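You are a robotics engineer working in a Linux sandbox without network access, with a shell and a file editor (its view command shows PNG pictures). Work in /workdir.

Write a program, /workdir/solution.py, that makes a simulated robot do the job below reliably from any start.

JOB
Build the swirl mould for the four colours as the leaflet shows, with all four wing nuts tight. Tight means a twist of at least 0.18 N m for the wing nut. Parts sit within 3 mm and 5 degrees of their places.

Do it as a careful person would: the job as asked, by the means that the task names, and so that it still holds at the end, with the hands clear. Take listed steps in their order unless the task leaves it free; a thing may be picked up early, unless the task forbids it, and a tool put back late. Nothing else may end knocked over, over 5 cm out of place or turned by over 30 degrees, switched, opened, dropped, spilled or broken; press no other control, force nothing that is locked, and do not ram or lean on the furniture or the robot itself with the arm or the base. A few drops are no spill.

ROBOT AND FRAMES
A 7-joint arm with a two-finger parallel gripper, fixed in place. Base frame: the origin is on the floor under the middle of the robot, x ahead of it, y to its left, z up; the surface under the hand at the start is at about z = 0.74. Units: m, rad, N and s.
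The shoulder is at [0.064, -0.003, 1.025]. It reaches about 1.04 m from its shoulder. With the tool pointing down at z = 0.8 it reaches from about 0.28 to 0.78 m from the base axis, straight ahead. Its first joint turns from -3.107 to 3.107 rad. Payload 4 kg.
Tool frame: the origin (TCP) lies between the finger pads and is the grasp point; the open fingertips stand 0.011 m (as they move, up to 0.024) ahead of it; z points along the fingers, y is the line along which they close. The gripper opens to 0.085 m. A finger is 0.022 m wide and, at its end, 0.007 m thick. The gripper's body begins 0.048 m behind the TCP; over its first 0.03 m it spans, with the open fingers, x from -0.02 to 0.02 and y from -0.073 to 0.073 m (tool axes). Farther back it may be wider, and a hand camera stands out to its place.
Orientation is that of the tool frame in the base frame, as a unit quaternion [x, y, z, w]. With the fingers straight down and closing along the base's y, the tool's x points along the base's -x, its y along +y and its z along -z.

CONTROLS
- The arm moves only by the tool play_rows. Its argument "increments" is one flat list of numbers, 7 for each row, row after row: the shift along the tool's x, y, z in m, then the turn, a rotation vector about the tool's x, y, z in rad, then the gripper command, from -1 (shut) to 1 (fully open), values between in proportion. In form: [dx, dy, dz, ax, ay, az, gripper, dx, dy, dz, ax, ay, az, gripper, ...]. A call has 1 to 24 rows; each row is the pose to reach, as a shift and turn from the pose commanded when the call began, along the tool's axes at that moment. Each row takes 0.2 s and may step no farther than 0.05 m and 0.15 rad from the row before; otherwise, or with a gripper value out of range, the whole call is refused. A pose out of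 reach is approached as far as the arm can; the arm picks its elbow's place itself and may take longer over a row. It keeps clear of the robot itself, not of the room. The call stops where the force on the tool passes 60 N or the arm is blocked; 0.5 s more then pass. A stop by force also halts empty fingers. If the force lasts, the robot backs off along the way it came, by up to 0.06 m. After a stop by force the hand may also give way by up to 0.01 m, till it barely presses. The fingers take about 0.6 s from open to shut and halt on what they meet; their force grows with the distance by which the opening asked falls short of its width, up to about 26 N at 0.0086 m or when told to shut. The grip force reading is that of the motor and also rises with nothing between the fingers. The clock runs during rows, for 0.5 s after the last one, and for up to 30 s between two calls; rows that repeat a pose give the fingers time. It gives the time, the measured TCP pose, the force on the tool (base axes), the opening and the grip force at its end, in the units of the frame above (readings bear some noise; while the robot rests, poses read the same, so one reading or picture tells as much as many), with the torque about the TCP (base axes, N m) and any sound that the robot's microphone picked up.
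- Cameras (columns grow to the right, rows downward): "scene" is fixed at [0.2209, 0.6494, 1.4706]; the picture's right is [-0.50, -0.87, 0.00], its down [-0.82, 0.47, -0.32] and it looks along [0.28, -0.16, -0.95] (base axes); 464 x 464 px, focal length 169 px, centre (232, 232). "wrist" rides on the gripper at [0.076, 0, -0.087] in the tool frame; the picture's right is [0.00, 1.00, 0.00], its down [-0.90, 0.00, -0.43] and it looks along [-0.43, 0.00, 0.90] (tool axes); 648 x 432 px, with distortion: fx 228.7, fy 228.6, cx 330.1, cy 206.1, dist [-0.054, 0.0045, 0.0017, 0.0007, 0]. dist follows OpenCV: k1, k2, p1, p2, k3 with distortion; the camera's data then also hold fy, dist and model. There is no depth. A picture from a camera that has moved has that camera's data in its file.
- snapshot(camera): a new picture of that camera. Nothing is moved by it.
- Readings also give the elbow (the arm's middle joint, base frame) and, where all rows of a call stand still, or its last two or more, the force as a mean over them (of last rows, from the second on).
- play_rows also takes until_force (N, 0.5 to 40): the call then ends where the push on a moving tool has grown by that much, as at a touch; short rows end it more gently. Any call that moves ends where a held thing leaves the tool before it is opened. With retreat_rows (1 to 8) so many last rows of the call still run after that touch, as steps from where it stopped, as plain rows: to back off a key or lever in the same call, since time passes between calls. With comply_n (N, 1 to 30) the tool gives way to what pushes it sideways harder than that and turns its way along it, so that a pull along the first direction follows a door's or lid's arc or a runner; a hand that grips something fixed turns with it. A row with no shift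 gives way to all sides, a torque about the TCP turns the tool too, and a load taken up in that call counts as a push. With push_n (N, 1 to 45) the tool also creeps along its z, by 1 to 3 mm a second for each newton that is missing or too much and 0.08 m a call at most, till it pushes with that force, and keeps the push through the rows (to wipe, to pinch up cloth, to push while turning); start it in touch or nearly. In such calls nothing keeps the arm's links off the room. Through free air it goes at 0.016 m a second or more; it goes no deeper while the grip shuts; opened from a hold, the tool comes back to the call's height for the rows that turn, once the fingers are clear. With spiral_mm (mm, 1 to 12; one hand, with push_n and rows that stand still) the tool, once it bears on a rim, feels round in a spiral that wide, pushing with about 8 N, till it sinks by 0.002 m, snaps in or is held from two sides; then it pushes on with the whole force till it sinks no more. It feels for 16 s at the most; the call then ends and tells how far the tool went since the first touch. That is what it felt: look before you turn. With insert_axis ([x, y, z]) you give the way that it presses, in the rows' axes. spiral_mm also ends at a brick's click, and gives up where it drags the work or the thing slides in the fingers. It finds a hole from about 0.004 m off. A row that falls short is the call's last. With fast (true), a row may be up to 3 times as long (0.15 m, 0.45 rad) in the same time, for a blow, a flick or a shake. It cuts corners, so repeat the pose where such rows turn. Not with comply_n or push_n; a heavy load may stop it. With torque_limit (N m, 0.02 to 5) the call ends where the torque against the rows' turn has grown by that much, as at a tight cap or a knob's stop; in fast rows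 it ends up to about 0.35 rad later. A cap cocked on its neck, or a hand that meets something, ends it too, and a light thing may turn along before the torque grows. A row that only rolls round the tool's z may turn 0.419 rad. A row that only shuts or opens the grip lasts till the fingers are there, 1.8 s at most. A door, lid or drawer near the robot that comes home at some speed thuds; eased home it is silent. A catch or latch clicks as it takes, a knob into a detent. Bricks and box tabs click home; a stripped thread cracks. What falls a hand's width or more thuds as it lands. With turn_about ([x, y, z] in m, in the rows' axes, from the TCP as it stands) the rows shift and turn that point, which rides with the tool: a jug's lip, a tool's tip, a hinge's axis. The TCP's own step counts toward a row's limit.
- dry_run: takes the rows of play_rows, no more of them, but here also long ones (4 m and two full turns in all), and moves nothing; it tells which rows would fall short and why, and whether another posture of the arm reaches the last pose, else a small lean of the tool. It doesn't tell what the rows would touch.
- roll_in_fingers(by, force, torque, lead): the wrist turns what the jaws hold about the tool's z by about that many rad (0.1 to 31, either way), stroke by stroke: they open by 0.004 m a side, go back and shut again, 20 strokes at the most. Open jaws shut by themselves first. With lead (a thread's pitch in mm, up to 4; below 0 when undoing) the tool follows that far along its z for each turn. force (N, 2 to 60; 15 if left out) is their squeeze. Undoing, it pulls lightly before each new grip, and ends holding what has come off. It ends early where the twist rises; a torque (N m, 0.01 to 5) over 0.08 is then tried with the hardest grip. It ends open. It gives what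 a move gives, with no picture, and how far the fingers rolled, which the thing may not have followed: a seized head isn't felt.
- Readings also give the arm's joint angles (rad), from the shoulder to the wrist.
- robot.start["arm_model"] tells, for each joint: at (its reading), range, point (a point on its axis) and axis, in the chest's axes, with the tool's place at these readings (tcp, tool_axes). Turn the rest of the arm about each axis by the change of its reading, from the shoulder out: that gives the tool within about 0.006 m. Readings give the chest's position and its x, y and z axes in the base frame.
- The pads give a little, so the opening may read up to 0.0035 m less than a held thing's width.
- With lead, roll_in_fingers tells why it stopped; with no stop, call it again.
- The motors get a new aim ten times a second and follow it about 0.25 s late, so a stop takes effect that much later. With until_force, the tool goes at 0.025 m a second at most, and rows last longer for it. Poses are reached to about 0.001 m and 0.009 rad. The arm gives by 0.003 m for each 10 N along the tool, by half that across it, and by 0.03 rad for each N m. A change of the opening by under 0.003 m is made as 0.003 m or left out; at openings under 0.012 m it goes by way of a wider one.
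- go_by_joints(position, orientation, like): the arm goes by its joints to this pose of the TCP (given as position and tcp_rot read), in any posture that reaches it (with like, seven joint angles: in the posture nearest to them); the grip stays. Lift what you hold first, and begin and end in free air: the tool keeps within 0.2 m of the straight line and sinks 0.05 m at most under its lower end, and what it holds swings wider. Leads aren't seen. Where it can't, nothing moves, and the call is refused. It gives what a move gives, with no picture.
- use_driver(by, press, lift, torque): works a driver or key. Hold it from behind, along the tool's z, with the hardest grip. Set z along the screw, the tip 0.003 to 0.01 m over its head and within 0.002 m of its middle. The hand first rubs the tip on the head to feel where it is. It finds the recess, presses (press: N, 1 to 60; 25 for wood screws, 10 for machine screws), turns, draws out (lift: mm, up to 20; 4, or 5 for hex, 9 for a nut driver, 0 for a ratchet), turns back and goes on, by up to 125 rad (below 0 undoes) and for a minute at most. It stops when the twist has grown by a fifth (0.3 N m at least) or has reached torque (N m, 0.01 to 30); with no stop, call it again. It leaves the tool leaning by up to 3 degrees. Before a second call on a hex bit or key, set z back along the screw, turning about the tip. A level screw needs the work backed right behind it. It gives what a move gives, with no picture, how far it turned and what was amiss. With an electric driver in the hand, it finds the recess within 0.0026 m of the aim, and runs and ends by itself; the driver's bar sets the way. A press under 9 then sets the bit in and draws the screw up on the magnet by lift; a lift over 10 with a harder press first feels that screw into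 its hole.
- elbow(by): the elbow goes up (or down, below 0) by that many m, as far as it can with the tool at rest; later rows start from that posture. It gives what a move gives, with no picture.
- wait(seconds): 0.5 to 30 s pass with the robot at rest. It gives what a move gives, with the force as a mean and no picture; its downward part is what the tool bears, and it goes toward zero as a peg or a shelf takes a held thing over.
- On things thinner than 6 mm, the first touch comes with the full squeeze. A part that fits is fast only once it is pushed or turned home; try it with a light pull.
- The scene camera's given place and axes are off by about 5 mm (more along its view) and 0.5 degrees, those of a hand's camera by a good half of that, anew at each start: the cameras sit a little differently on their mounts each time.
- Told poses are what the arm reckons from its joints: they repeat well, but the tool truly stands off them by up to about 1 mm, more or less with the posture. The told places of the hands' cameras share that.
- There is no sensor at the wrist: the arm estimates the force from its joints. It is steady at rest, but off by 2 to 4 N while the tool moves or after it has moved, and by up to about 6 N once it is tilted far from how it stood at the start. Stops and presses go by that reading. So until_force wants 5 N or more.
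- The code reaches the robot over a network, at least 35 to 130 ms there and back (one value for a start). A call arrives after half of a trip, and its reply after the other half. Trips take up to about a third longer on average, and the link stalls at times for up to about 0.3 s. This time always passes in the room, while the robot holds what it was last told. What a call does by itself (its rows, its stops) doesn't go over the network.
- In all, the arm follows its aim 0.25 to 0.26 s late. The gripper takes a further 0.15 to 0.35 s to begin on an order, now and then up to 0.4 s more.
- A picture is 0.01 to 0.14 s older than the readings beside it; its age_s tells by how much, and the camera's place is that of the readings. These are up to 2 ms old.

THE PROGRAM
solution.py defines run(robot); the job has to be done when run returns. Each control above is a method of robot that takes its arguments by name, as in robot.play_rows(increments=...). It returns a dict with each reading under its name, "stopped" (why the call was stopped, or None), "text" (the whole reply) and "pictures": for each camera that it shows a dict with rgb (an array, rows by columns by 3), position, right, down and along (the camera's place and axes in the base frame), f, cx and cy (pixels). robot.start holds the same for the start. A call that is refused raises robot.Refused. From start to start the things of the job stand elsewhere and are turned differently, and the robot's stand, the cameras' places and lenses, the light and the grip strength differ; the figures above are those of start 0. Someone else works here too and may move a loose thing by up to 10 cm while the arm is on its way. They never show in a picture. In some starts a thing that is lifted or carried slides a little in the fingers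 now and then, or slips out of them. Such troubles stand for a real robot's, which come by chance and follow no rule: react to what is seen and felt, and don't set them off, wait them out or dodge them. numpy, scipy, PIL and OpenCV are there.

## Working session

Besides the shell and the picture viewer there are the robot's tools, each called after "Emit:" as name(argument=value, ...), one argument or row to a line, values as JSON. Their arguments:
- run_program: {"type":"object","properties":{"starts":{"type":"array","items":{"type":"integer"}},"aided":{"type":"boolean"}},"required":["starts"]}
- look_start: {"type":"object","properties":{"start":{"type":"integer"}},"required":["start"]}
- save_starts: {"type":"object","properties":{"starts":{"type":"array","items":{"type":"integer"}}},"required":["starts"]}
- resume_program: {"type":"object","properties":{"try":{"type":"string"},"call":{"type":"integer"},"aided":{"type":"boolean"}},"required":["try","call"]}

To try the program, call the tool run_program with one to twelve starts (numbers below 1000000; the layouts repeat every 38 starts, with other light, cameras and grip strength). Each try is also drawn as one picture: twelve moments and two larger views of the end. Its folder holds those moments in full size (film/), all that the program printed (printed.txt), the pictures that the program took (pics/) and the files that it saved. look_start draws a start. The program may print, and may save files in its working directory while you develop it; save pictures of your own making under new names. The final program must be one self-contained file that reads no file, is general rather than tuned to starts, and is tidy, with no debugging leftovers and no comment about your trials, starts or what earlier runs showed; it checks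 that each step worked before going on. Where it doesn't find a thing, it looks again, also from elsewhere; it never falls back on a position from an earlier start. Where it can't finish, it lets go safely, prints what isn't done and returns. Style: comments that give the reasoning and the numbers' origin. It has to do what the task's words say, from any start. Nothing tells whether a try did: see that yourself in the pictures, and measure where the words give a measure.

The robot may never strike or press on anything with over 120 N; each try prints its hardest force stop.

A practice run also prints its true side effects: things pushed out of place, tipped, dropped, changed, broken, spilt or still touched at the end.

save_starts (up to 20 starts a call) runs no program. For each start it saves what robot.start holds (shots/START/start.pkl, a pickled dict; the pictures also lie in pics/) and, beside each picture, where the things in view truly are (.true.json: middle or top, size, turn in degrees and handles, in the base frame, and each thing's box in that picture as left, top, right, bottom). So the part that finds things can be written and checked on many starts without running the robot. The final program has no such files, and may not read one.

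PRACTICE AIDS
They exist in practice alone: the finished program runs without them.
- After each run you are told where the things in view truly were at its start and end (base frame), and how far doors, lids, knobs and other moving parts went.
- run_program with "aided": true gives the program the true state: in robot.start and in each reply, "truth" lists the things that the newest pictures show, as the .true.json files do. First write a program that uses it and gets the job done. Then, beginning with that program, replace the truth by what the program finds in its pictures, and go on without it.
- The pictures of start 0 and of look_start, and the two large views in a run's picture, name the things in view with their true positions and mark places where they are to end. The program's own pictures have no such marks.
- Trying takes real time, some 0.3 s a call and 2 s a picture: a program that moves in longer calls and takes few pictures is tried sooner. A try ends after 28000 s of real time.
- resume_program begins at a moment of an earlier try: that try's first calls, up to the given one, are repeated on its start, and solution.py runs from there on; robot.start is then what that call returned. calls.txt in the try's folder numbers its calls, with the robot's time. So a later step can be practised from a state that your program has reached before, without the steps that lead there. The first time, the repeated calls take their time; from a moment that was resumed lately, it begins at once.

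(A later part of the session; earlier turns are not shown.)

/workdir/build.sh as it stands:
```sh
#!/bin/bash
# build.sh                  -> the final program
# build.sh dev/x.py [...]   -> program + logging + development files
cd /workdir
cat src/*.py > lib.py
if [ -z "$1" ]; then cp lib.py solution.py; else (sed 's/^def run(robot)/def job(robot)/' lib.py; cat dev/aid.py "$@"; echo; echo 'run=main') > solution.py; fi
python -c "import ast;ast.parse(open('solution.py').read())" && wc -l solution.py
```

```bash
cd /workdir; cat src/80_builder.py src/90_run.py; cat dev/aid.py dev/full.py dev/quick.py dev/drop.py lg.sh ov.sh
```

```text
# ---------------------------------------------------------------------------
# The job: look round, then one step after the other, each planned from what was last seen.
# ---------------------------------------------------------------------------

LOOKOUT = 1.05  # the fingers pass over the leaflet's top, 0.27 m above the table


class Builder(Hands):
    def __init__(self, robot):
        super().__init__(robot)
        self.rounds = 0
        self.setbacks = 0  # since a part was last built in
        self.random = np.random.default_rng(0)
        self.wood = None
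        self.overview = []  # pictures that show where the table ends

    def find_table(self):
        """First sight of the table. The hand starts rolled close to its stop, so it turns the short way."""
        azimuth, radius, height = to_polar(self.arm.tcp)[:3]
        self.go(from_polar(azimuth, radius, max(height, LOOKOUT), np.sign(self.arm.reply["joint angles"][6]) * np.pi / 2))
        scene = self.robot.snapshot(camera="scene")["pictures"]["scene"]
        self.overview += [Picture(scene, self.arm.tcp, self.arm.opening, inv(self.arm.tcp) @ camera_place(scene)), self.look()]
        self.world = World(find_table(self.overview, [wood_colour([picture]) for picture in self.overview]))

    def sweep(self, radius, height, roll):
        """Pictures along an arc over the table, drawn in where the room's walls are near. Each round has other places."""
        load, obstacles = self.load(WIDEST), self.world.obstacles(self.held)
        turns = np.linspace(-52, 52, 6) + (-7, 0, 7)[self.rounds % 3]
        azimuths = np.minimum(heading(self.world.table[:3, 0]) + turns * DEG, LEFTMOST)
        pictures = []
        for azimuth in azimuths[::1 if to_polar(self.arm.tcp)[0] < azimuths.mean() else -1]:
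            options = (from_polar(azimuth, drawn_in, height, roll) for drawn_in in np.arange(radius, 0.33, -0.03))
            for T in options:
                if joints(T) is not None and clearance(placed(load, T), obstacles, 0.06) > 0.05:
                    self.travel(T, None if self.held else WIDEST)
                    pictures.append(self.look())
                    pictures[-1].hand = np.vstack([placed(load[:-len(hand(WIDEST))], self.arm.tcp), pictures[-1].hand])
                    break
        return pictures

    def look_round(self):
        """Two sweeps, with the camera on either side of the hand, and from them all that is on the table.

        If something is missing, two more sweeps look behind things.
        """
        if not self.world:
            self.find_table()
        world, first = self.world, not self.world.things
        height = LOOKOUT if first or self.held else LOOKOUT - 0.07
        roll = np.copysign(np.pi / 2, to_polar(self.arm.tcp)[3])
        self.rounds += 1
        pictures = []
        for radius, roll in ((0.42, roll), (0.62, -roll)):
            pictures += self.sweep(radius, height, roll)
            if not pictures:
                raise Trouble("there is no room to look round")
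            if first:
                self.wood = wood_colour(pictures)
                world.table = find_table(self.overview + pictures,
                                         [wood_colour([picture]) for picture in self.overview] + [self.wood] * len(pictures))
        if first:
            find_mould(table_survey(world, pictures, self.wood), world)
            self.mount = calibrate(pictures, self.mount, at_height(world.base.pose, TABLE))
            for picture in pictures:
                picture.set_mount(self.mount)
        take_stock(world, pictures, self.wood, self.held)
        if any(len(world.all_of(shape)) < kind.count for shape, kind in KINDS.items()):
            pictures += self.sweep(0.64, LOOKOUT, 0)
            self.rounds += 1
            pictures += self.sweep(0.52, LOOKOUT - 0.05, -roll)
            take_stock(world, pictures, self.wood, self.held)

    def look_from_both_sides(self, point):
        """Two pictures of a place, from as low and near as there is room for."""
        azimuth, radius = to_polar(pose(point))[:2]
        obstacles = self.world.obstacles()
        rolls = np.linspace(1, -1, 7) * np.copysign(80 * DEG, to_polar(self.arm.tcp)[3])
        for above, back in sorted(itertools.product(np.arange(0.06, 0.22, 0.02), np.arange(0, 0.32, 0.02)), key=sum):
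            poses = [from_polar(min(azimuth, LEFTMOST), radius - np.copysign(back, radius - 0.45), point[2] + above, roll) for roll in rolls]
            if all(joints(T) is not None and clearance(placed(hand(WIDEST), T), obstacles) > 0.025 for T in poses):
                self.travel(poses[0], WIDEST)
                first = self.look()
                self.follow(rows_along(poses))
                return [first, self.look()]
        raise Trouble("there is no room for a closer look")

    def look_closely(self, thing):
        point = (*middle(thing.shape, thing.pose)[:2], min(corners(thing.boxes)[:, 2].max(), OVERHEAD))
        find_again(self.world, thing, self.look_from_both_sides(np.array(point)), self.wood)

    def holds_on(self, thing, choice):
        """What failed once might fail again, so setbacks bring some chance into the holds' costs."""
        return [Hold(grasp, take._replace(cost=take.cost + self.random.uniform(0, min(0.3 * self.setbacks, 2))))
                for grasp, take in holds_for(thing.shape, thing.pose, self.world.obstacles(thing), choice)]

    def spots_for(self, thing):
        """Free spots, the best first; after setbacks, others first."""
        spots = free_spots(self.world, thing)
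        return list(np.roll(spots, -(self.setbacks // 2), axis=0))

    def look_into_seat(self, shape, seat):
        """A part that was lost over its seat may have dropped in."""
        world, self.doubt = self.world, None
        thing = Thing(shape, world.base.pose @ seat, seat)
        pictures = self.look_from_both_sides(np.array([*thing.pose[:2, 3], corners(thing.boxes)[:, 2].max()]))
        twins = [other for other in world.loose(shape) if clearance(other.boxes, thing.boxes) < 0]
        world.things = [other for other in world.things if other not in twins]
        self.locate_mould(pictures)
        found = fit_seated(world, thing, pictures)
        thing.pose = found.pose
        turned = fit(shape, found.pose @ turn_z(np.pi), pictures, world.boxes(), spread(0.7, 0.05, 0.05, 0.4), search=4)
        world.things += [thing] if found.support > max(SEEN + 0.1, turned.support * (shape is DIVIDER)) else twins

    def carry_on(self, thing, holds, seats, urgent=False):
        """Brings a part into the first of these seats that it can, or else to a free spot. Tells if it found a way."""
        moves = ((best_fitting(self.world, thing, holds, seat), seat) for seat in seats)
        move, seat = next((option for option in moves if option[0]), (None, None))
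        move = move or best_set_down(self.world, thing, holds, self.spots_for(thing), urgent)
        if not move:
            return False
        if not self.held:
            self.take(thing, move)
            self.lift(PULL_OUT)
        if seat is None:
            self.set_down(move.leave)
            self.setbacks += bool(seats)
            return True
        self.slide_in(seat, move.leave)
        thing.seat, self.doubt = None if wrong_way_round(self.world, thing.shape, seat, move.leave.part) else seat, None
        self.let_go(move.leave.opening)
        if thing.seat is not None:
            self.confirm(thing, [self.look()])
        return True

    def handle(self, thing, seats, urgent=False):
        """Has a close look at a loose part and moves it on, by a usual hold if one will do. Tells if it found a way."""
        self.look_closely(thing)
        return any(self.carry_on(thing, self.holds_on(thing, choice(thing.shape)), seats, urgent)
                   for choice in (GRASPS.get, odd_grasps))

    def next_part(self, shape):
        """Moves one part of this kind on, after whatever has fallen on the mould or on that part."""
        world = self.world
        pairs, seats = pairing(world, shape), open_seats(world, shape)
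        if self.setbacks > 2:
            pairs = [pairs[i] for i in self.random.permutation(len(pairs))]
        fallen = lying_on_mould(world) + [other for thing, _ in pairs for other in lying_on(world, thing)]
        queue = {thing: seats if thing.shape is shape else [] for thing in fallen}
        queue.update({thing: [seat] + seats for thing, seat in pairs if thing not in fallen})
        if any(self.handle(thing, its_seats, thing in fallen) for thing, its_seats in queue.items()):
            return
        for thing in queue:
            if path := best_shove(world, thing, self.random):
                self.setbacks += 1
                self.shove(thing, *path)
                return
        raise Trouble(f"no {shape.name} is found that can be taken")

    def see_to_held(self, seats):
        """A part that is still in the hand after a trouble gets one more try. Then it is put down, to be taken anew."""
        if not self.retried:
            self.retried = True
            self.locate_held(self.look())
            self.grasp = self.grasp._replace(pose=inv(self.grip))
            if self.carry_on(self.held, [Hold(self.grasp, Stop(0, None, None))], seats):
                return
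        name = self.held.shape.name
        self.put_down()
        raise Trouble(f"the {name} had to be put down")

    def haul(self, path):
        """Slides the mould along a path by its first wall."""
        world = self.world
        wall = world.built(WALL)[0]
        obstacles = world.obstacles(wall, world.base)
        moves = []
        for grasp, take in holds_for(WALL, wall.pose, obstacles, GRASPS[WALL] + HAUL_GRASPS):
            leave = best_stop((path[-1] @ inv(path[0]) @ take.part)[None], grasp, 0.01, obstacles)
            moves += [Move(grasp.cost + take.cost + leave.cost, grasp, take, leave)] if leave else []
        if not moves:
            raise Trouble("the mould can't be held to slide it")
        move = min(moves, key=lambda move: move.cost)
        self.take(wall, move)
        self.held = None
        tool = inv(path[0]) @ self.arm.aim
        self.arm.play([T @ tool for T in path], until_force=25)
        world.move_mould(self.arm.tcp @ inv(tool))
        self.let_go(move.leave.opening)
        self.locate_mould([self.look()], [wall])

    def step(self):
        """Does the next thing that is to be done. Tells if there was one."""
        world, shape = self.world, due(self.world)
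        if self.held:
            self.see_to_held(open_seats(world, shape) if self.held.shape is shape else [])
            return True
        if self.doubt:
            self.look_into_seat(*self.doubt)
            return True
        for nut in world.built(NUT):
            if not nut.tight:
                self.screw_down(nut)
                return True
        if shape is None:
            return False
        # The small parts may lie where the mould has to pass, or where its walls would keep the hand from them.
        path = haul_path(world, world.loose(COMB, NUT))
        world.keep_out = site(path)
        for thing in world.loose(COMB, BAR, NUT) if shape in (WALL, PIN) else []:
            thing.cleared = thing.cleared or not crowded(world, thing)
            if not thing.cleared and holds_for(thing.shape, thing.pose, world.obstacles(thing)):
                thing.cleared = True
                if self.handle(thing, []):
                    return True
        if len(path) > 1 and len(world.built()) > 1:
            self.haul(haul_path(world, []))
        else:
            self.next_part(shape)
        return True

    def back_off(self):
        """From wherever a step ended, out into free air."""
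        arm = self.arm
        if self.held and not self.holding():
            self.held, self.among_things = None, arm.tcp[2, 3] < OVERHEAD
        if not self.held and self.among_things:
            arm.set_jaws(self.release)
            arm.go(arm.aim @ shift(z=-STAND_OFF), step=0.02)
            self.among_things = False
        rows = climb(arm.aim, TABLE + 0.22, 0.6)
        if gap(rows[0], rows[-1])[0] > MM:
            arm.play(rows_along(rows, 0.02))

    def progress(self):
        return sum(1 + thing.tight for thing in self.world.built()) if self.world else 0

    def finish(self):
        """Puts down what is still held, clears the hand, and tells what isn't done."""
        try:
            self.back_off()
            if self.held:
                self.put_down()
                self.back_off()
        except Trouble as trouble:
            print(f"The hand may not be clear: {trouble}.")
        left = [f"{count} {shape.name}(s) to put in" for shape in SEATS
                if (count := len(open_seats(self.world, shape) if self.world else SEATS[shape]))]
        left += ["a nut to tighten" for nut in (self.world.built(NUT) if self.world else []) if not nut.tight]
        print("Not done: " + ", ".join(left) + "." if left else "The mould is built and its four nuts are tight.")

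    def put_down(self):
        """The last resort for a held part, however it sits in the fingers: down on a free spot, by feel."""
        height = OVERHEAD + np.linalg.norm(corners(placed(self.held.shape.boxes, self.grip)), axis=1).max()
        self.follow(rows_along(climb(self.arm.aim, height, 0.6)))
        for turn, spot in itertools.product((to_polar(self.arm.aim)[3:], [0]), self.spots_for(self.held)):
            top, bottom = (from_polar(*to_polar(pose(spot))[:2], z, *turn) for z in (height, TABLE))
            if all(joints(T) is not None for T in (top, bottom)):
                self.travel(top)
                self.arm.go(bottom, step=CREEP, until_force=TOUCH)
                self.let_go(self.release)
                return
        raise Trouble(f"there is no room for the {self.held.shape.name}")


# Troubles come by chance, and most are over after one more look. So many in a row with no part built in are not.
MOST_SETBACKS = 16


def run(robot):
    builder = Builder(robot)
    record, lost = 0, True
    while builder.setbacks < MOST_SETBACKS:
        try:
            if lost:
                builder.back_off()
                builder.look_round()
                lost = False
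            if not builder.step():
                break
        except Trouble as trouble:
            print(f"Setback: {trouble}.")
            builder.setbacks, lost = builder.setbacks + 1, True
        if builder.progress() > record:
            record, builder.setbacks = builder.progress(), 0
    builder.finish()

import pickle, time, sys, traceback
LOG=open('log.txt','w')
def log(*a):
    print(*a,file=LOG,flush=True)
KIND={'mould base':BASE,'brass pin':PIN,'long mould wall':WALL,'slotted mould end':END,'divider':DIVIDER,'spacer comb':COMB,'clamp bar':BAR,'wing nut':NUT,'divider board':DIVIDER_BOARD,'mould wall board':WALL_BOARD,'swirl mould leaflet':LEAFLET}
def fmt(T): return f"{np.round(T[:3,3]/MM,1).tolist()} {np.round(rotvec(T)/DEG,1).tolist()}"
TRUTH={}
class Spy:
    def __init__(s,robot):
        s.r=robot; s.start=robot.start; s.Refused=robot.Refused; s.n=0; s.truth=[]; s.t=0
    def __getattr__(s,name):
        f=getattr(s.r,name)
        def g(**k):
            o=f(**k); s.n+=1
            if name=='snapshot':
                tr=o.get('truth',[]); s.truth=tr['things'] if isinstance(tr,dict) else tr
                log(f'#{s.n} snapshot')
            elif name=='dry_run': log(f'#{s.n} dry',o['text'])
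            else:
                s.t=o['time_s']
                kk={a:b for a,b in k.items() if a!='increments'}
                log(f"#{s.n} {name} {len(k.get('increments',[]))//7} {kk or ''} t={o['time_s']} p={o['position']} F={o['force']} M={o['ft_torque']} op={o['opening']} ff={o['finger_force']} j3={o['joint angles'][2]} {(o['stopped'] or '')[:90]}",{a:b for a,b in o.items() if a not in('stopped','text','time_s','position','tcp_rot','force','ft_torque','opening','finger_force','joint angles','elbow','chest position','chest axes','pictures','truth') and not a.startswith(('joints allow','stopped in','mean force'))} or '')
            return o
        return g
_fit=fit; FITS=open('fits.pkl','wb'); NPIC=[0]; QUIET=[0]
_look=Hands.look
def look(self):
    p=_look(self); NPIC[0]+=1; p.k=NPIC[0]
    pickle.dump(('pic',p.k,p.tool,p.opening,self.mount,self.robot.n,self.robot.truth),FITS); FITS.flush()
    return p
Hands.look=look
def fit(shape,T,pictures,others,spread,axes=None,search=6,**k):
    f=_fit(shape,T,pictures,others,spread,axes,search,**k)
    if len(pictures)<3 and not QUIET[0] and hasattr(pictures[0],'k'):
        log(f'   fit {shape.name} p{pictures[0].k} n={f.count} s={f.support:.2f} d={fmt(inv(T)@f.pose)}')
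        pickle.dump(('fit',[p.k for p in pictures],shape.name if shape.name!='mould' else (shape.edges.astype(np.float32),shape.radii.astype(np.float32),shape.cores),T,others.astype(np.float32),spread,axes,search,f.pose,f.support),FITS); FITS.flush()
    return f
_find=find
def find(*a,**k):
    QUIET[0]+=1
    try: return _find(*a,**k)
    finally: QUIET[0]-=1
def freeze(w):
    return dict(table=w.table,clutter=w.clutter,keep_out=w.keep_out,things=[(t.shape.name,t.pose,None if t.seat is None else (-1 if t.shape is BASE else [s is t.seat for s in SEATS[t.shape]].index(True)),t.tight,t.cleared) for t in w.things])
def thaw(d):
    w=World(d['table']); w.clutter=d.get('clutter',NO_BOXES); w.keep_out=d['keep_out']; S={s.name:s for s in KIND.values()}
    for n,T,k,tight,cl in d['things']:
        t=Thing(S[n],T); t.seat=None if k is None else np.eye(4) if k<0 else SEATS[S[n]][k]; t.tight=tight; t.cleared=cl; w.things.append(t)
    return w
def save_state(h,tag):
    if not h.world: return
    d=dict(world=freeze(h.world),mount=h.mount,aim=h.arm.aim,tcp=h.arm.tcp,jaws=h.arm.jaws,n=h.robot.n,wood=h.wood,rounds=h.rounds,release=h.release,grip=h.grip,taken=h.taken,grasp=h.grasp and tuple(h.grasp),held=h.world.things.index(h.held) if h.held in h.world.things else None,k=NPIC[0])
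    pickle.dump(('state',h.robot.n,tag,d),FITS); FITS.flush()
def load_state(h,run,n):
    f=open(f'/workdir/runs/{run}/fits.pkl','rb')
    while 1:
        r=pickle.load(f)
        if r[0]=='state' and r[1]==n: break
    d=r[3]; h.world=thaw(d['world']); h.arm.aim=d['aim']; h.arm.jaws=d['jaws']; h.robot.n=n
    for k in ('mount','wood','rounds','release','grip','taken'): setattr(h,k,d[k])
    h.grasp=d['grasp'] and Grasp(*d['grasp']); h.held=None if d['held'] is None else h.world.things[d['held']]
def wrap_method(name,before=None,after=None,quiet=0):
    f=getattr(Builder,name)
    def g(self,*a,**k):
        if before: before(self,*a)
        QUIET[0]+=quiet
        try: o=f(self,*a,**k)
        finally: QUIET[0]-=quiet
        if after: after(self,o,*a)
        return o
    setattr(Builder,name,g)
def lean(T): return round(np.degrees(np.arccos(np.clip(-T[2,2],-1,1))))
def verror(h,t):
    c=[x for x in h.robot.truth if KIND.get(x['name']) is t.shape]
    if not c: return ''
    m=middle(t.shape,t.pose); x=min(c,key=lambda x:np.linalg.norm(m-x['centre']))
    return f"err={np.round((m-x['centre'])/MM,1).tolist()} tilt {x['tilt']}/{np.degrees(np.arccos(np.clip(t.pose[2,2],-1,1))):.0f} yaw {x['yaw']}/{heading(t.pose[:3,0])/DEG:.1f}"
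wrap_method('step',lambda h:(save_state(h,'step'),log(f'=== STEP call {h.robot.n} t={h.robot.t} built {len(h.world.built())}')))
wrap_method('look_round',lambda h:(save_state(h,'round'),log(f'=== ROUND call {h.robot.n}')),lambda h,o:log('=== STOCK',' '.join(f'{s.name}:{len(h.world.all_of(s))}' for s in KIND.values() if len(h.world.all_of(s))!=(KINDS[s].count if s in KINDS else 1)) or 'complete'))
wrap_method('back_off',lambda h:(save_state(h,'back'),log(f'=== BACK call {h.robot.n}')))
wrap_method('holds_on',None,lambda h,o,t,c:log('=== holds',t.shape.name,len(o),verror(h,t) or fmt(t.pose)))
wrap_method('shove',lambda h,t,a,b:log('=== shove',t.shape.name,fmt(a),np.round((b-a)[:3,3]/MM)))
wrap_method('take',lambda h,t,m:log('=== take',t.shape.name,'lean',lean(m.take.part@m.grasp.pose),lean(m.leave.part@m.grasp.pose),'w',m.grasp.width,'open',round(m.take.opening,4),round(m.leave.opening,4),'cost',round(m.cost,2)))
wrap_method('set_down',lambda h,l:log('=== set_down',fmt(l.part)))
wrap_method('haul',lambda h,p:log('=== haul',np.round(gap(p[0],p[-1]),3)))
_fs=fit_seated
def fit_seated(w,t,p):
    QUIET[0]+=t.shape is NUT
    f=_fs(w,t,p); QUIET[0]-=t.shape is NUT
    if t.shape is NUT: log(f'=== nut s={f.support:.2f} n={f.count}',fmt(inv(w.base.pose@t.seat)@f.pose))
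    return f
wrap_method('look_into_seat',None,lambda h,o,s,seat:log('=== into seat',s.name,len(h.world.built(s))))
_Trouble=Trouble.__init__
def _ti(s,*a): _Trouble(s,*a); log('=== TROUBLE',*a)
Trouble.__init__=_ti

MOST_SETBACKS=5
_bo=Builder.back_off
def _limit(h):
    if h.robot.t>LIMIT: h.setbacks=99
    _bo(h)
LIMIT=2000; Builder.back_off=_limit
def main(robot):
    try: job(Spy(robot))
    except Exception: log(traceback.format_exc()); print(traceback.format_exc()[-600:])

# screw down only the first nut
_sd=Builder.screw_down
def screw_down(self,nut):
    if any(t.tight for t in self.world.built(NUT)): nut.tight=True
    else: _sd(self,nut)
Builder.screw_down=screw_down

# practice only: opens the fingers for a moment in a lift or travel, to see the recovery work
DROP=dict(row=None,rng=None,p=0.3,w=0,left=99,kinds=None,span=(1,14))
_getattr=Spy.__getattr__
def _ga(s,name):
    g=_getattr(s,name)
    if name!='play_rows': return g
    def h(**k):
        if DROP['row'] is None: return g(**k)
        rows=np.array(k['increments']).reshape(-1,7)
        if (rows[:,6]>-0.99).any() or 'until_force' in k: DROP['row']=None; return g(**k)
        if DROP['row']>=len(rows): DROP['row']-=len(rows); return g(**k)
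        i=DROP['row']; DROP['row']=None
        rows=np.vstack([rows,[rows[-1]]*4])[:min(i+4,24)]
        rows[i:i+3,6]=min(1,2*(DROP['w']+0.009)/WIDEST-1)
        log('=== INJECT row',i); DROP['left']-=1
        g(increments=rows.ravel().tolist())
        o=g(increments=[0,0,0,0,0,0,-1]*4); o['stopped']='injected drop'
        return o
    return h
Spy.__getattr__=_ga
def _arm(h,o,t,m):
    if DROP['rng'] is None: DROP['rng']=np.random.default_rng(int(np.asarray(h.robot.start['pictures']['scene']['rgb']).sum())%99991+SALT)
    if t.seat is None and DROP['left']>0 and (not DROP['kinds'] or t.shape.name in DROP['kinds']) and DROP['rng'].random()<DROP['p']:
        DROP['row']=int(DROP['rng'].integers(*DROP['span'])); DROP['w']=m.grasp.width
SALT=0
wrap_method('take',None,_arm)
#!/bin/bash
# lg.sh run from to
sed -n "$2,$3p" runs/$1/log.txt | sed 's/play_rows/pr/; s/ j3=[-0-9.]*//; s/M=\[[^]]*\] //; s/{.mean force.*//; s/.until_force.: /uf/; s/the force on the tool changed by about/dF/; s/, /,/g' | grep -v snapshot | cut -c1-${4:-130}
#!/bin/bash
grep -n '^===' runs/$1/log.txt | grep -v -E 'STEP|BACK|ROUND' | sed 's/=== //; s/0000000000[0-9]*//; s/the arm did not get where it should//; s/; the commanded.*//; s/, /,/g' | cut -c1-${2:-105}
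```

```bash
cd /workdir; ./build.sh dev/full.py
```

```text
2427 solution.py
```

Emit:
run_program(
  starts=[15,16,25,26,27,29,30,32],
  aided=true,
)

```text
start 15: the program ran to its end; ended at 1752 s after 881 calls; force stops 0; side effects: none; picture: runs/027_start15/film.png
truly, at the start (base frame, m): mould base middle [0.494, 0.533, 0.796], turned -40.0 degrees; brass pin middle [0.164, 0.5, 0.798], turned -48.0 degrees; brass pin middle [0.209, 0.54, 0.798], turned -48.0 degrees; long mould wall middle [0.096, 0.8, 0.781], turned 92.0 degrees; long mould wall middle [0.165, 0.67, 0.783], turned 42.0 degrees; slotted mould end middle [0.153, 0.571, 0.783], turned 42.0 degrees; slotted mould end middle [0.265, 0.672, 0.783], turned 42.0 degrees; divider middle [0.642, 0.201, 0.796], turned 45.0 degrees; divider middle [0.669, 0.174, 0.796], turned -135.0 degrees; divider middle [0.696, 0.147, 0.796], turned 45.0 degrees; spacer comb middle [0.306, 0.483, 0.754], turned 18.0 degrees; clamp bar middle [0.605, 0.336, 0.76], turned -45.0 degrees; clamp bar middle [0.651, 0.29, 0.76], turned -45.0 degrees; wing nut middle [0.345, 0.382, 0.747], turned 119.0 degrees; wing nut middle [0.566, 0.206, 0.758], turned -50.0 degrees; wing nut middle [0.479, 0.337, 0.747], turned -75.0 degrees
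truly, at the end (base frame, m): mould base middle [0.45, 0.473, 0.796], turned -40.0 degrees; brass pin middle [0.483, 0.513, 0.798], turned 94.0 degrees; brass pin middle [0.417, 0.433, 0.798], turned 113.0 degrees; long mould wall middle [0.483, 0.513, 0.795], turned 140.0 degrees; long mould wall middle [0.417, 0.433, 0.795], turned -40.0 degrees; slotted mould end middle [0.366, 0.544, 0.795], turned -129.0 degrees; slotted mould end middle [0.535, 0.403, 0.795], turned 51.0 degrees; divider middle [0.464, 0.489, 0.808], turned 140.0 degrees; divider middle [0.45, 0.474, 0.808], turned -40.0 degrees; divider middle [0.438, 0.457, 0.808], turned 140.0 degrees; spacer comb middle [0.451, 0.474, 0.828], turned 50.0 degrees; clamp bar middle [0.547, 0.393, 0.834], turned -40.0 degrees; clamp bar middle [0.354, 0.554, 0.834], turned -40.0 degrees; wing nut middle [0.514, 0.353, 0.848], turned -84.0 degrees; wing nut middle [0.32, 0.514, 0.848], turned 103.0 degrees; wing nut middle [0.386, 0.594, 0.848], turned 41.0 degrees
Setback: the nut is not where it was.
The mould is built and its four nuts are tight.

start 16: the program ran to its end; ended at 1597 s after 774 calls; force stops 0; side effects: none; picture: runs/027_start16/film.png
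truly, at the start (base frame, m): mould base middle [0.428, 0.384, 0.796], turned -47.0 degrees; brass pin middle [0.147, 0.383, 0.798], turned -43.0 degrees; brass pin middle [0.188, 0.427, 0.798], turned -43.0 degrees; long mould wall middle [0.089, 0.761, 0.775], turned 32.0 degrees; long mould wall middle [0.13, 0.532, 0.783], turned 41.0 degrees; slotted mould end middle [0.131, 0.454, 0.783], turned 47.0 degrees; slotted mould end middle [0.234, 0.562, 0.783], turned 47.0 degrees; divider middle [0.607, 0.095, 0.796], turned 45.0 degrees; divider middle [0.634, 0.068, 0.796], turned -135.0 degrees; divider middle [0.66, 0.041, 0.796], turned 45.0 degrees; spacer comb middle [0.294, 0.347, 0.754], turned 140.0 degrees; clamp bar middle [0.57, 0.23, 0.76], turned -45.0 degrees; clamp bar middle [0.616, 0.184, 0.76], turned -45.0 degrees; wing nut middle [0.344, 0.164, 0.747], turned -36.0 degrees; mould wall board middle [0.157, 0.532, 0.756], turned -43.0 degrees
truly, at the end (base frame, m): mould base middle [0.427, 0.383, 0.796], turned -47.0 degrees; brass pin middle [0.465, 0.419, 0.798], turned 79.0 degrees; long mould wall middle [0.389, 0.347, 0.795], turned -47.0 degrees; long mould wall middle [0.465, 0.419, 0.795], turned 133.0 degrees; slotted mould end middle [0.352, 0.463, 0.795], turned -137.0 degrees; slotted mould end middle [0.504, 0.303, 0.795], turned 43.0 degrees; divider middle [0.443, 0.398, 0.808], turned 133.0 degrees; divider middle [0.427, 0.384, 0.808], turned -47.0 degrees; divider middle [0.413, 0.368, 0.808], turned 133.0 degrees; spacer comb middle [0.428, 0.383, 0.828], turned 43.0 degrees; clamp bar middle [0.514, 0.292, 0.834], turned -47.0 degrees; clamp bar middle [0.341, 0.474, 0.834], turned -47.0 degrees; wing nut middle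 [0.379, 0.51, 0.848], turned -82.0 degrees; wing nut middle [0.303, 0.439, 0.848], turned -175.0 degrees; mould wall board middle [0.157, 0.532, 0.756], turned -44.0 degrees; swirl mould leaflet middle [0.648, 0.588, 0.873], turned -62.0 degrees
The mould is built and its four nuts are tight.

start 25: the program ran to its end; ended at 1634 s after 801 calls; force stops 0; side effects: none; picture: runs/027_start25/film.png
truly, at the start (base frame, m): mould base middle [0.425, 0.367, 0.796], turned -43.0 degrees; brass pin middle [0.167, 0.4, 0.798], turned -43.0 degrees; brass pin middle [0.208, 0.444, 0.798], turned -43.0 degrees; long mould wall middle [0.036, 0.668, 0.78], turned 166.0 degrees; long mould wall middle [0.153, 0.569, 0.783], turned 47.0 degrees; slotted mould end middle [0.15, 0.47, 0.783], turned 47.0 degrees; slotted mould end middle [0.252, 0.58, 0.783], turned 47.0 degrees; divider middle [0.607, 0.095, 0.796], turned 45.0 degrees; divider middle [0.634, 0.068, 0.796], turned -135.0 degrees; divider middle [0.66, 0.041, 0.796], turned 45.0 degrees; spacer comb middle [0.275, 0.318, 0.754], turned -77.0 degrees; clamp bar middle [0.57, 0.23, 0.76], turned -45.0 degrees; clamp bar middle [0.616, 0.184, 0.76], turned -45.0 degrees; wing nut middle [0.419, 0.221, 0.747], turned 55.0 degrees; wing nut middle [0.531, 0.1, 0.758], turned -50.0 degrees; wing nut middle [0.328, 0.233, 0.747], turned -102.0 degrees
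truly, at the end (base frame, m): mould base middle [0.424, 0.367, 0.796], turned -43.0 degrees; brass pin middle [0.46, 0.404, 0.798], turned -101.0 degrees; brass pin middle [0.389, 0.328, 0.798], turned 94.0 degrees; long mould wall middle [0.46, 0.404, 0.795], turned 137.0 degrees; long mould wall middle [0.389, 0.328, 0.795], turned -43.0 degrees; slotted mould end middle [0.344, 0.443, 0.795], turned -133.0 degrees; slotted mould end middle [0.505, 0.291, 0.795], turned 47.0 degrees; divider middle [0.44, 0.382, 0.808], turned 137.0 degrees; divider middle [0.425, 0.367, 0.808], turned -43.0 degrees; divider middle [0.412, 0.351, 0.808], turned 137.0 degrees; spacer comb middle [0.425, 0.367, 0.828], turned -133.0 degrees; clamp bar middle [0.333, 0.453, 0.834], turned -43.0 degrees; clamp bar middle [0.516, 0.281, 0.834], turned -43.0 degrees; wing nut middle [0.552, 0.319, 0.848], turned -177.0 degrees; wing nut middle [0.481, 0.243, 0.848], turned -175.0 degrees; divider board middle [0.588, 0.114, 0.753], turned -45.0 degrees
Setback: the nut is not where it was.
The mould is built and its four nuts are tight.

start 26: the program ran to its end; ended at 1272 s after 660 calls; force stops 0; side effects: none; picture: runs/027_start26/film.png
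truly, at the start (base frame, m): mould base middle [0.537, 0.489, 0.796], turned -41.0 degrees; brass pin middle [0.227, 0.467, 0.798], turned -45.0 degrees; brass pin middle [0.269, 0.51, 0.798], turned -45.0 degrees; long mould wall middle [0.207, 0.716, 0.783], turned 42.0 degrees; long mould wall middle [0.183, 0.609, 0.783], turned 41.0 degrees; slotted mould end middle [0.213, 0.538, 0.783], turned 45.0 degrees; slotted mould end middle [0.318, 0.644, 0.783], turned 45.0 degrees; divider middle [0.677, 0.165, 0.796], turned 45.0 degrees; divider middle [0.704, 0.139, 0.796], turned -135.0 degrees; divider middle [0.731, 0.112, 0.796], turned 45.0 degrees; spacer comb middle [0.346, 0.38, 0.754], turned -13.0 degrees; clamp bar middle [0.641, 0.301, 0.76], turned -45.0 degrees; clamp bar middle [0.687, 0.255, 0.76], turned -45.0 degrees; wing nut middle [0.429, 0.284, 0.747], turned -25.0 degrees; wing nut middle [0.607, 0.195, 0.755], turned -6.0 degrees; wing nut middle [0.399, 0.236, 0.747], turned 169.0 degrees
truly, at the end (base frame, m): mould base middle [0.486, 0.437, 0.796], turned -43.0 degrees; brass pin middle [0.521, 0.476, 0.798], turned -68.0 degrees; brass pin middle [0.45, 0.399, 0.798], turned 112.0 degrees; long mould wall middle [0.522, 0.476, 0.795], turned 137.0 degrees; long mould wall middle [0.45, 0.399, 0.795], turned -43.0 degrees; slotted mould end middle [0.405, 0.512, 0.795], turned -133.0 degrees; slotted mould end middle [0.567, 0.363, 0.795], turned 47.0 degrees; divider middle [0.473, 0.421, 0.808], turned 137.0 degrees; divider middle [0.486, 0.438, 0.808], turned -43.0 degrees; divider middle [0.501, 0.453, 0.808], turned 137.0 degrees; spacer comb middle [0.486, 0.438, 0.828], turned 48.0 degrees; clamp bar middle [0.394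, 0.523, 0.834], turned -43.0 degrees; clamp bar middle [0.579, 0.353, 0.834], turned -43.0 degrees; wing nut middle [0.429, 0.284, 0.747], turned -25.0 degrees; wing nut middle [0.608, 0.195, 0.755], turned -7.0 degrees; wing nut middle [0.399, 0.236, 0.747], turned 169.0 degrees
Setback: the pin has moved in the fingers.
Setback: the nut does not show in its seat.
Setback: the nut does not show in its seat.
Setback: the nut does not show in its seat.
Setback: the nut does not show in its seat.
Setback: the nut does not show in its seat.
Not done: 4 nut(s) to put in.

start 27: the program ran to its end; ended at 1910 s after 948 calls; force stops 0; side effects: none; picture: runs/027_start27/film.png
truly, at the start (base frame, m): mould base middle [0.468, 0.349, 0.796], turned -25.0 degrees; brass pin middle [0.172, 0.359, 0.798], turned -45.0 degrees; brass pin middle [0.215, 0.401, 0.798], turned -45.0 degrees; long mould wall middle [0.045, 0.616, 0.78], turned 4.0 degrees; long mould wall middle [0.166, 0.529, 0.783], turned 45.0 degrees; slotted mould end middle [0.159, 0.43, 0.783], turned 45.0 degrees; slotted mould end middle [0.265, 0.535, 0.783], turned 45.0 degrees; divider middle [0.642, 0.059, 0.796], turned 45.0 degrees; divider middle [0.669, 0.033, 0.796], turned -135.0 degrees; divider middle [0.696, 0.006, 0.796], turned 45.0 degrees; spacer comb middle [0.339, 0.168, 0.754], turned 92.0 degrees; clamp bar middle [0.605, 0.195, 0.76], turned -45.0 degrees; clamp bar middle [0.651, 0.149, 0.76], turned -45.0 degrees; wing nut middle [0.425, 0.028, 0.747], turned -19.0 degrees; wing nut middle [0.566, 0.064, 0.758], turned -50.0 degrees; wing nut middle [0.531, -0.09, 0.747], turned -51.0 degrees
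truly, at the end (base frame, m): mould base middle [0.467, 0.347, 0.796], turned -25.0 degrees; brass pin middle [0.489, 0.394, 0.798], turned -82.0 degrees; brass pin middle [0.445, 0.3, 0.798], turned 112.0 degrees; long mould wall middle [0.49, 0.394, 0.795], turned 155.0 degrees; long mould wall middle [0.444, 0.3, 0.795], turned -25.0 degrees; slotted mould end middle [0.368, 0.395, 0.795], turned -115.0 degrees; slotted mould end middle [0.567, 0.3, 0.795], turned 65.0 degrees; divider middle [0.478, 0.366, 0.808], turned 154.0 degrees; divider middle [0.467, 0.348, 0.808], turned -26.0 degrees; divider middle [0.459, 0.328, 0.808], turned 154.0 degrees; spacer comb middle [0.467, 0.348, 0.828], turned -116.0 degrees; clamp bar middle [0.353, 0.4, 0.834], turned -25.0 degrees; clamp bar middle [0.58, 0.293, 0.834], turned -25.0 degrees; wing nut middle [0.603, 0.341, 0.848], turned 162.0 degrees; wing nut middle [0.559, 0.246, 0.848], turned 155.0 degrees; divider board middle [0.623, 0.078, 0.753], turned -45.0 degrees
Setback: the mould is not in sight.
Setback: the nut does not show in its seat.
Setback: the nut does not show in its seat.
Setback: the nut does not show in its seat.
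Setback: the mould is not where it was.
The mould is built and its four nuts are tight.

start 29: the program ran to its end; ended at 1309 s after 660 calls; force stops 0; side effects: none; picture: runs/027_start29/film.png
truly, at the start (base frame, m): mould base middle [0.514, 0.382, 0.796], turned -47.0 degrees; brass pin middle [0.223, 0.397, 0.798], turned -45.0 degrees; brass pin middle [0.266, 0.439, 0.798], turned -45.0 degrees; long mould wall middle [0.161, 0.723, 0.775], turned 58.0 degrees; long mould wall middle [0.217, 0.567, 0.783], turned 45.0 degrees; slotted mould end middle [0.209, 0.468, 0.783], turned 45.0 degrees; slotted mould end middle [0.316, 0.573, 0.783], turned 45.0 degrees; divider middle [0.677, 0.095, 0.796], turned 45.0 degrees; divider middle [0.704, 0.068, 0.796], turned -135.0 degrees; divider middle [0.731, 0.041, 0.796], turned 45.0 degrees; spacer comb middle [0.472, 0.58, 0.754], turned -55.0 degrees; clamp bar middle [0.641, 0.23, 0.76], turned -45.0 degrees; clamp bar middle [0.687, 0.184, 0.76], turned -45.0 degrees; wing nut middle [0.402, 0.203, 0.747], turned 149.0 degrees; wing nut middle [0.607, 0.129, 0.755], turned 131.0 degrees; wing nut middle [0.51, 0.018, 0.747], turned -86.0 degrees
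truly, at the end (base frame, m): mould base middle [0.514, 0.382, 0.796], turned -47.0 degrees; long mould wall middle [0.552, 0.417, 0.795], turned 133.0 degrees; long mould wall middle [0.476, 0.346, 0.795], turned -47.0 degrees; slotted mould end middle [0.59, 0.302, 0.795], turned 43.0 degrees; slotted mould end middle [0.438, 0.462, 0.795], turned 43.0 degrees; divider middle [0.498, 0.368, 0.808], turned 134.0 degrees; divider middle [0.032, 0.616, 0.746], turned -63.0 degrees; divider middle [0.513, 0.383, 0.808], turned -46.0 degrees; spacer comb middle [0.371, 0.312, 0.754], turned -58.0 degrees; clamp bar middle [0.669, -0.123, 0.744], turned -120.0 degrees; clamp bar middle [0.687, 0.184, 0.76], turned -45.0 degrees; wing nut middle [0.402, 0.203, 0.747], turned 149.0 degrees; mould wall board middle [0.238, 0.545, 0.756], turned -45.0 degrees
Setback: the arm did not get where it should (stopped in row 1: the held thing left the tool; the commanded pose is now the measured one).
Setback: there is no clear way.
Setback: the arm did not get where it should (stopped in row 1: the held thing left the tool; the commanded pose is now the measured one).
Setback: the arm did not get where it should (it fell short).
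Setback: the arm did not get where it should (it fell short).
Setback: the divider had to be put down.
Not done: 1 divider(s) to put in, 1 comb(s) to put in, 2 bar(s) to put in, 4 nut(s) to put in.

start 30: the program ran to its end; ended at 1588 s after 764 calls; force stops 0; side effects: none; picture: runs/027_start30/film.png
truly, at the start (base frame, m): mould base middle [0.493, 0.443, 0.796], turned 116.0 degrees; brass pin middle [0.213, 0.467, 0.798], turned -45.0 degrees; brass pin middle [0.255, 0.51, 0.798], turned -45.0 degrees; long mould wall middle [0.102, 0.716, 0.78], turned 27.0 degrees; long mould wall middle [0.206, 0.637, 0.783], turned 45.0 degrees; slotted mould end middle [0.199, 0.538, 0.783], turned 45.0 degrees; slotted mould end middle [0.305, 0.644, 0.783], turned 45.0 degrees; divider middle [0.677, 0.165, 0.796], turned 45.0 degrees; divider middle [0.704, 0.138, 0.796], turned -135.0 degrees; divider middle [0.731, 0.112, 0.796], turned 45.0 degrees; spacer comb middle [0.263, 0.406, 0.754], turned 105.0 degrees; clamp bar middle [0.641, 0.301, 0.76], turned -45.0 degrees; clamp bar middle [0.687, 0.255, 0.76], turned -45.0 degrees; wing nut middle [0.348, 0.349, 0.747], turned -5.0 degrees; wing nut middle [0.602, 0.17, 0.758], turned -50.0 degrees; wing nut middle [0.444, 0.273, 0.747], turned -99.0 degrees
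truly, at the end (base frame, m): mould base middle [0.478, 0.427, 0.796], turned 126.0 degrees; brass pin middle [0.521, 0.458, 0.798], turned 22.0 degrees; long mould wall middle [0.521, 0.457, 0.795], turned 126.0 degrees; long mould wall middle [0.436, 0.396, 0.795], turned -54.0 degrees; slotted mould end middle [0.415, 0.516, 0.795], turned -144.0 degrees; slotted mould end middle [0.544, 0.338, 0.795], turned 36.0 degrees; divider middle [0.463, 0.415, 0.808], turned 126.0 degrees; divider middle [0.479, 0.427, 0.808], turned -54.0 degrees; divider middle [0.496, 0.439, 0.808], turned 126.0 degrees; spacer comb middle [0.479, 0.427, 0.828], turned 36.0 degrees; clamp bar middle [0.553, 0.326, 0.834], turned -54.0 degrees; clamp bar middle [0.405, 0.529, 0.834], turned -54.0 degrees; wing nut middle [0.446, 0.56, 0.848], turned 166.0 degrees; wing nut middle [0.362, 0.498, 0.848], turned -88.0 degrees; wing nut middle [0.594, 0.356, 0.848], turned 163.0 degrees; wing nut middle [0.51, 0.295, 0.848], turned 14.0 degrees
The mould is built and its four nuts are tight.

start 32: the program ran to its end; ended at 1466 s after 720 calls; force stops 0; side effects: none; picture: runs/027_start32/film.png
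truly, at the start (base frame, m): mould base middle [0.556, 0.367, 0.796], turned -45.0 degrees; brass pin middle [0.255, 0.369, 0.798], turned -47.0 degrees; brass pin middle [0.299, 0.41, 0.798], turned -47.0 degrees; long mould wall middle [0.126, 0.646, 0.775], turned -129.0 degrees; long mould wall middle [0.254, 0.539, 0.783], turned 43.0 degrees; slotted mould end middle [0.243, 0.44, 0.783], turned 43.0 degrees; slotted mould end middle [0.353, 0.543, 0.783], turned 43.0 degrees; divider middle [0.72, 0.071, 0.796], turned 45.0 degrees; divider middle [0.747, 0.044, 0.796], turned -135.0 degrees; divider middle [0.774, 0.017, 0.796], turned 45.0 degrees; spacer comb middle [0.39, 0.331, 0.754], turned -65.0 degrees; clamp bar middle [0.683, 0.207, 0.76], turned -45.0 degrees; clamp bar middle [0.729, 0.161, 0.76], turned -45.0 degrees; wing nut middle [0.557, -0.038, 0.747], turned 4.0 degrees; wing nut middle [0.411, 0.14, 0.747], turned -35.0 degrees; wing nut middle [0.341, 0.216, 0.747], turned 172.0 degrees
truly, at the end (base frame, m): mould base middle [0.549, 0.359, 0.796], turned -49.0 degrees; brass pin middle [0.509, 0.325, 0.798], turned -37.0 degrees; brass pin middle [0.589, 0.393, 0.798], turned -145.0 degrees; long mould wall middle [0.588, 0.393, 0.795], turned 131.0 degrees; long mould wall middle [0.509, 0.326, 0.795], turned -49.0 degrees; slotted mould end middle [0.477, 0.443, 0.795], turned -140.0 degrees; slotted mould end middle [0.621, 0.276, 0.795], turned 41.0 degrees; divider middle [0.532, 0.347, 0.808], turned -49.0 degrees; divider middle [0.565, 0.374, 0.808], turned -49.0 degrees; divider middle [0.55, 0.358, 0.808], turned 131.0 degrees; spacer comb middle [0.55, 0.359, 0.828], turned -139.0 degrees; clamp bar middle [0.467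, 0.455, 0.834], turned -49.0 degrees; clamp bar middle [0.631, 0.264, 0.834], turned -49.0 degrees; wing nut middle [0.428, 0.421, 0.848], turned -77.0 degrees; wing nut middle [0.507, 0.489, 0.848], turned 29.0 degrees; wing nut middle [0.592, 0.23, 0.848], turned 142.0 degrees
The mould is built and its four nuts are tight.
```

```bash
cd /workdir; ./ov.sh 027_start26 | tail -50
```

```text
144:take wall lean 0 0 w 0.02 open 0.042 0.042 cost 0.0
169:holds wall 21 err=[-0.2,0.2,0.0] tilt 0/180 yaw 42.0/-137.9
170:take wall lean 10 10 w 0.02 open 0.042 0.042 cost 0.08
214:holds pin 118 err=[1.8,-1.1,0.0] tilt 0/0 yaw -45.0/-19.8
215:take pin lean 0 0 w 0.01 open 0.032 0.032 cost 0.0
283:holds pin 120 err=[2.4,-1.6,0.0] tilt 0/0 yaw -45.0/-125.9
284:take pin lean 10 10 w 0.01 open 0.032 0.032 cost 0.06
359:TROUBLE the pin has moved in the fingers
392:STOCK complete
440:holds end 29 err=[0.7,-0.0,0.0] tilt 0/0 yaw 45.0/45.2
441:take end lean 10 10 w 0.012 open 0.034 0.034 cost 0.06
495:holds end 44 err=[0.2,-1.0,0.0] tilt 0/180 yaw 45.0/-134.8
496:take end lean 10 10 w 0.012 open 0.034 0.034 cost 0.3
552:holds divider 90 err=[-0.1,-1.3,0.0] tilt 0/0 yaw -135.0/-135.1
553:take divider lean 0 0 w 0.038 open 0.06 0.06 cost 0.0
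614:holds divider 68 err=[0.2,0.1,0.0] tilt 0/0 yaw 45.0/44.9
615:take divider lean 10 10 w 0.038 open 0.06 0.06 cost 0.06
674:holds divider 70 err=[0.4,-0.6,0.0] tilt 0/0 yaw 45.0/45.0
675:take divider lean 20 20 w 0.038 open 0.06 0.06 cost 0.24
728:holds comb 112 err=[-0.4,-0.1,0.0] tilt 0/0 yaw -13.0/167.2
729:take comb lean 0 0 w 0.022 open 0.044 0.044 cost 0.0
782:holds bar 80 err=[-0.2,-0.6,0.0] tilt 0/0 yaw -150.0/-59.9
783:take bar lean 0 0 w 0.03 open 0.052 0.052 cost 0.0
835:holds bar 290 err=[-0.3,-0.1,0.0] tilt 0/180 yaw -45.0/45.0
836:take bar lean 0 0 w 0.03 open 0.052 0.052 cost 0.0
885:holds nut 184 err=[0.9,0.0,0.0] tilt 0/0 yaw -165.0/14.9
886:take nut lean 10 10 w 0.0346 open 0.0566 0.0566 cost 0.81
932:nut s=0.84 n=148 [-0.0,0.3,3.5] [-0.4,-0.0,60.1]
945:nut s=0.44 n=121 [-0.0,0.1,5.2] [0.1,0.2,59.9]
946:TROUBLE the nut does not show in its seat
980:STOCK complete
989:nut s=0.64 n=294 [0.1,0.0,6.1] [0.1,0.1,60.0]
991:into seat nut 1
1004:nut s=0.47 n=121 [-0.1,-0.2,4.7] [-0.1,0.2,60.5]
1005:TROUBLE the nut does not show in its seat
1063:STOCK nut:3
1072:nut s=0.64 n=294 [0.0,-0.1,6.2] [-0.1,0.4,59.9]
1074:into seat nut 1
1087:nut s=0.46 n=121 [-0.0,-0.2,4.8] [0.1,0.3,59.2]
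1088:TROUBLE the nut does not show in its seat
1119:STOCK complete
1128:nut s=0.66 n=294 [0.1,-0.0,6.1] [0.1,0.3,60.1]
1130:into seat nut 1
1143:nut s=0.45 n=121 [-0.0,-0.3,5.0] [-0.1,0.3,60.6]
1144:TROUBLE the nut does not show in its seat
1202:STOCK nut:3
1211:nut s=0.63 n=294 [0.1,-0.1,6.1] [-0.2,0.2,59.8]
1213:into seat nut 1
1226:nut s=0.49 n=121 [0.1,-0.1,5.7] [-0.0,0.3,59.5]
1227:TROUBLE the nut does not show in its seat
```

```bash
cd /workdir; ./ov.sh 027_start29 | tail -50
```

```text
302:take end lean 0 0 w 0.012 open 0.034 0.034 cost 0.0
311:TROUBLE  (stopped in row 1: the held thing left the tool
347:STOCK complete
358:into seat end 0
369:holds end 49 err=[0.6,-0.3,0.0] tilt 0/180 yaw 45.0/-135.4
370:take end lean 0 0 w 0.012 open 0.034 0.034 cost 0.05
432:holds end 30 err=[0.3,0.1,0.4] tilt 100/80 yaw 40.0/-140.1
433:take end lean 14 80 w 0.07 open 0.085 0.085 cost 4.99
441:set_down [167.7,544.0,794.0] [119.3,15.7,-119.3]
442:TROUBLE there is no clear way
476:STOCK complete
481:set_down [787.7,-77.6,786.0] [-110.4,29.6,110.4]
500:holds end 125 err=[0.3,0.1,0.0] tilt 90/90 yaw 60.0/-116.4
501:take end lean 30 60 w 0.012 open 0.034 0.034 cost 2.04
510:set_down [190.2,585.7,748.0] [0.0,0.0,165.0]
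512:TROUBLE  (stopped in row 1: the held thing left the tool
548:STOCK complete
558:holds end 44 err=[-0.4,-0.2,0.0] tilt 90/90 yaw 58.0/-77.1
559:take end lean 30 60 w 0.012 open 0.034 0.034 cost 2.22
567:set_down [190.2,585.7,748.0] [0.0,0.0,165.0]
587:holds end 60 err=[0.3,-0.4,0.0] tilt 180/0 yaw -15.0/164.9
588:take end lean 0 0 w 0.012 open 0.034 0.034 cost 0.29
642:holds divider 98 err=[-0.1,-0.6,0.0] tilt 0/0 yaw -135.0/-135.0
643:take divider lean 0 0 w 0.038 open 0.06 0.06 cost 0.0
686:TROUBLE  (it fell short)
723:STOCK complete
803:TROUBLE  (it fell short)
839:STOCK complete
848:TROUBLE the divider had to be put down
880:STOCK complete
891:into seat divider 0
900:holds divider 59 err=[0.6,0.1,0.0] tilt 0/0 yaw 45.0/45.0
901:take divider lean 10 10 w 0.038 open 0.06 0.06 cost 0.33
971:holds divider 70 err=[0.5,0.3,0.0] tilt 0/0 yaw 45.0/45.0
972:take divider lean 10 10 w 0.038 open 0.06 0.06 cost 0.12
1026:holds divider 17 err=[0.3,-0.7,-0.7] tilt 88/87 yaw -96.0/-95.6
1027:holds divider 6 err=[0.3,-0.7,-0.7] tilt 88/87 yaw -96.0/-95.6
1028:shove divider [126.8,685.4,768.9] [167.2,66.6,-0.0] [-23. -22.   0.]
1042:holds divider 28 err=[-0.4,-0.7,0.1] tilt 88/87 yaw -91.0/-90.8
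1043:holds divider 6 err=[-0.4,-0.7,0.1] tilt 88/87 yaw -91.0/-90.8
1044:shove divider [72.0,758.8,772.0] [-117.2,-115.7,-20.7] [ -0. -32.   0.]
1057:holds divider 23 err=[-0.3,-0.8,-0.2] tilt 88/87 yaw -91.0/-90.9
1058:holds divider 6 err=[-0.3,-0.8,-0.2] tilt 88/87 yaw -91.0/-90.9
1059:shove divider [113.2,681.4,769.4] [167.2,66.6,-0.0] [-23. -22.   0.]
1072:holds divider 25 err=[0.6,-0.7,-0.2] tilt 88/88 yaw -83.0/-83.4
1073:holds divider 6 err=[0.6,-0.7,-0.2] tilt 88/88 yaw -83.0/-83.4
1074:shove divider [95.2,678.7,769.4] [163.7,74.9,-0.0] [-21. -24.   0.]
1088:holds divider 18 err=[-0.1,-1.2,-0.8] tilt 89/88 yaw -74.0/-74.1
1089:holds divider 8 err=[-0.1,-1.2,-0.8] tilt 89/88 yaw -74.0/-74.1
1090:shove divider [81.1,660.3,768.9] [167.2,66.6,-0.0] [-23. -22.   0.]
```

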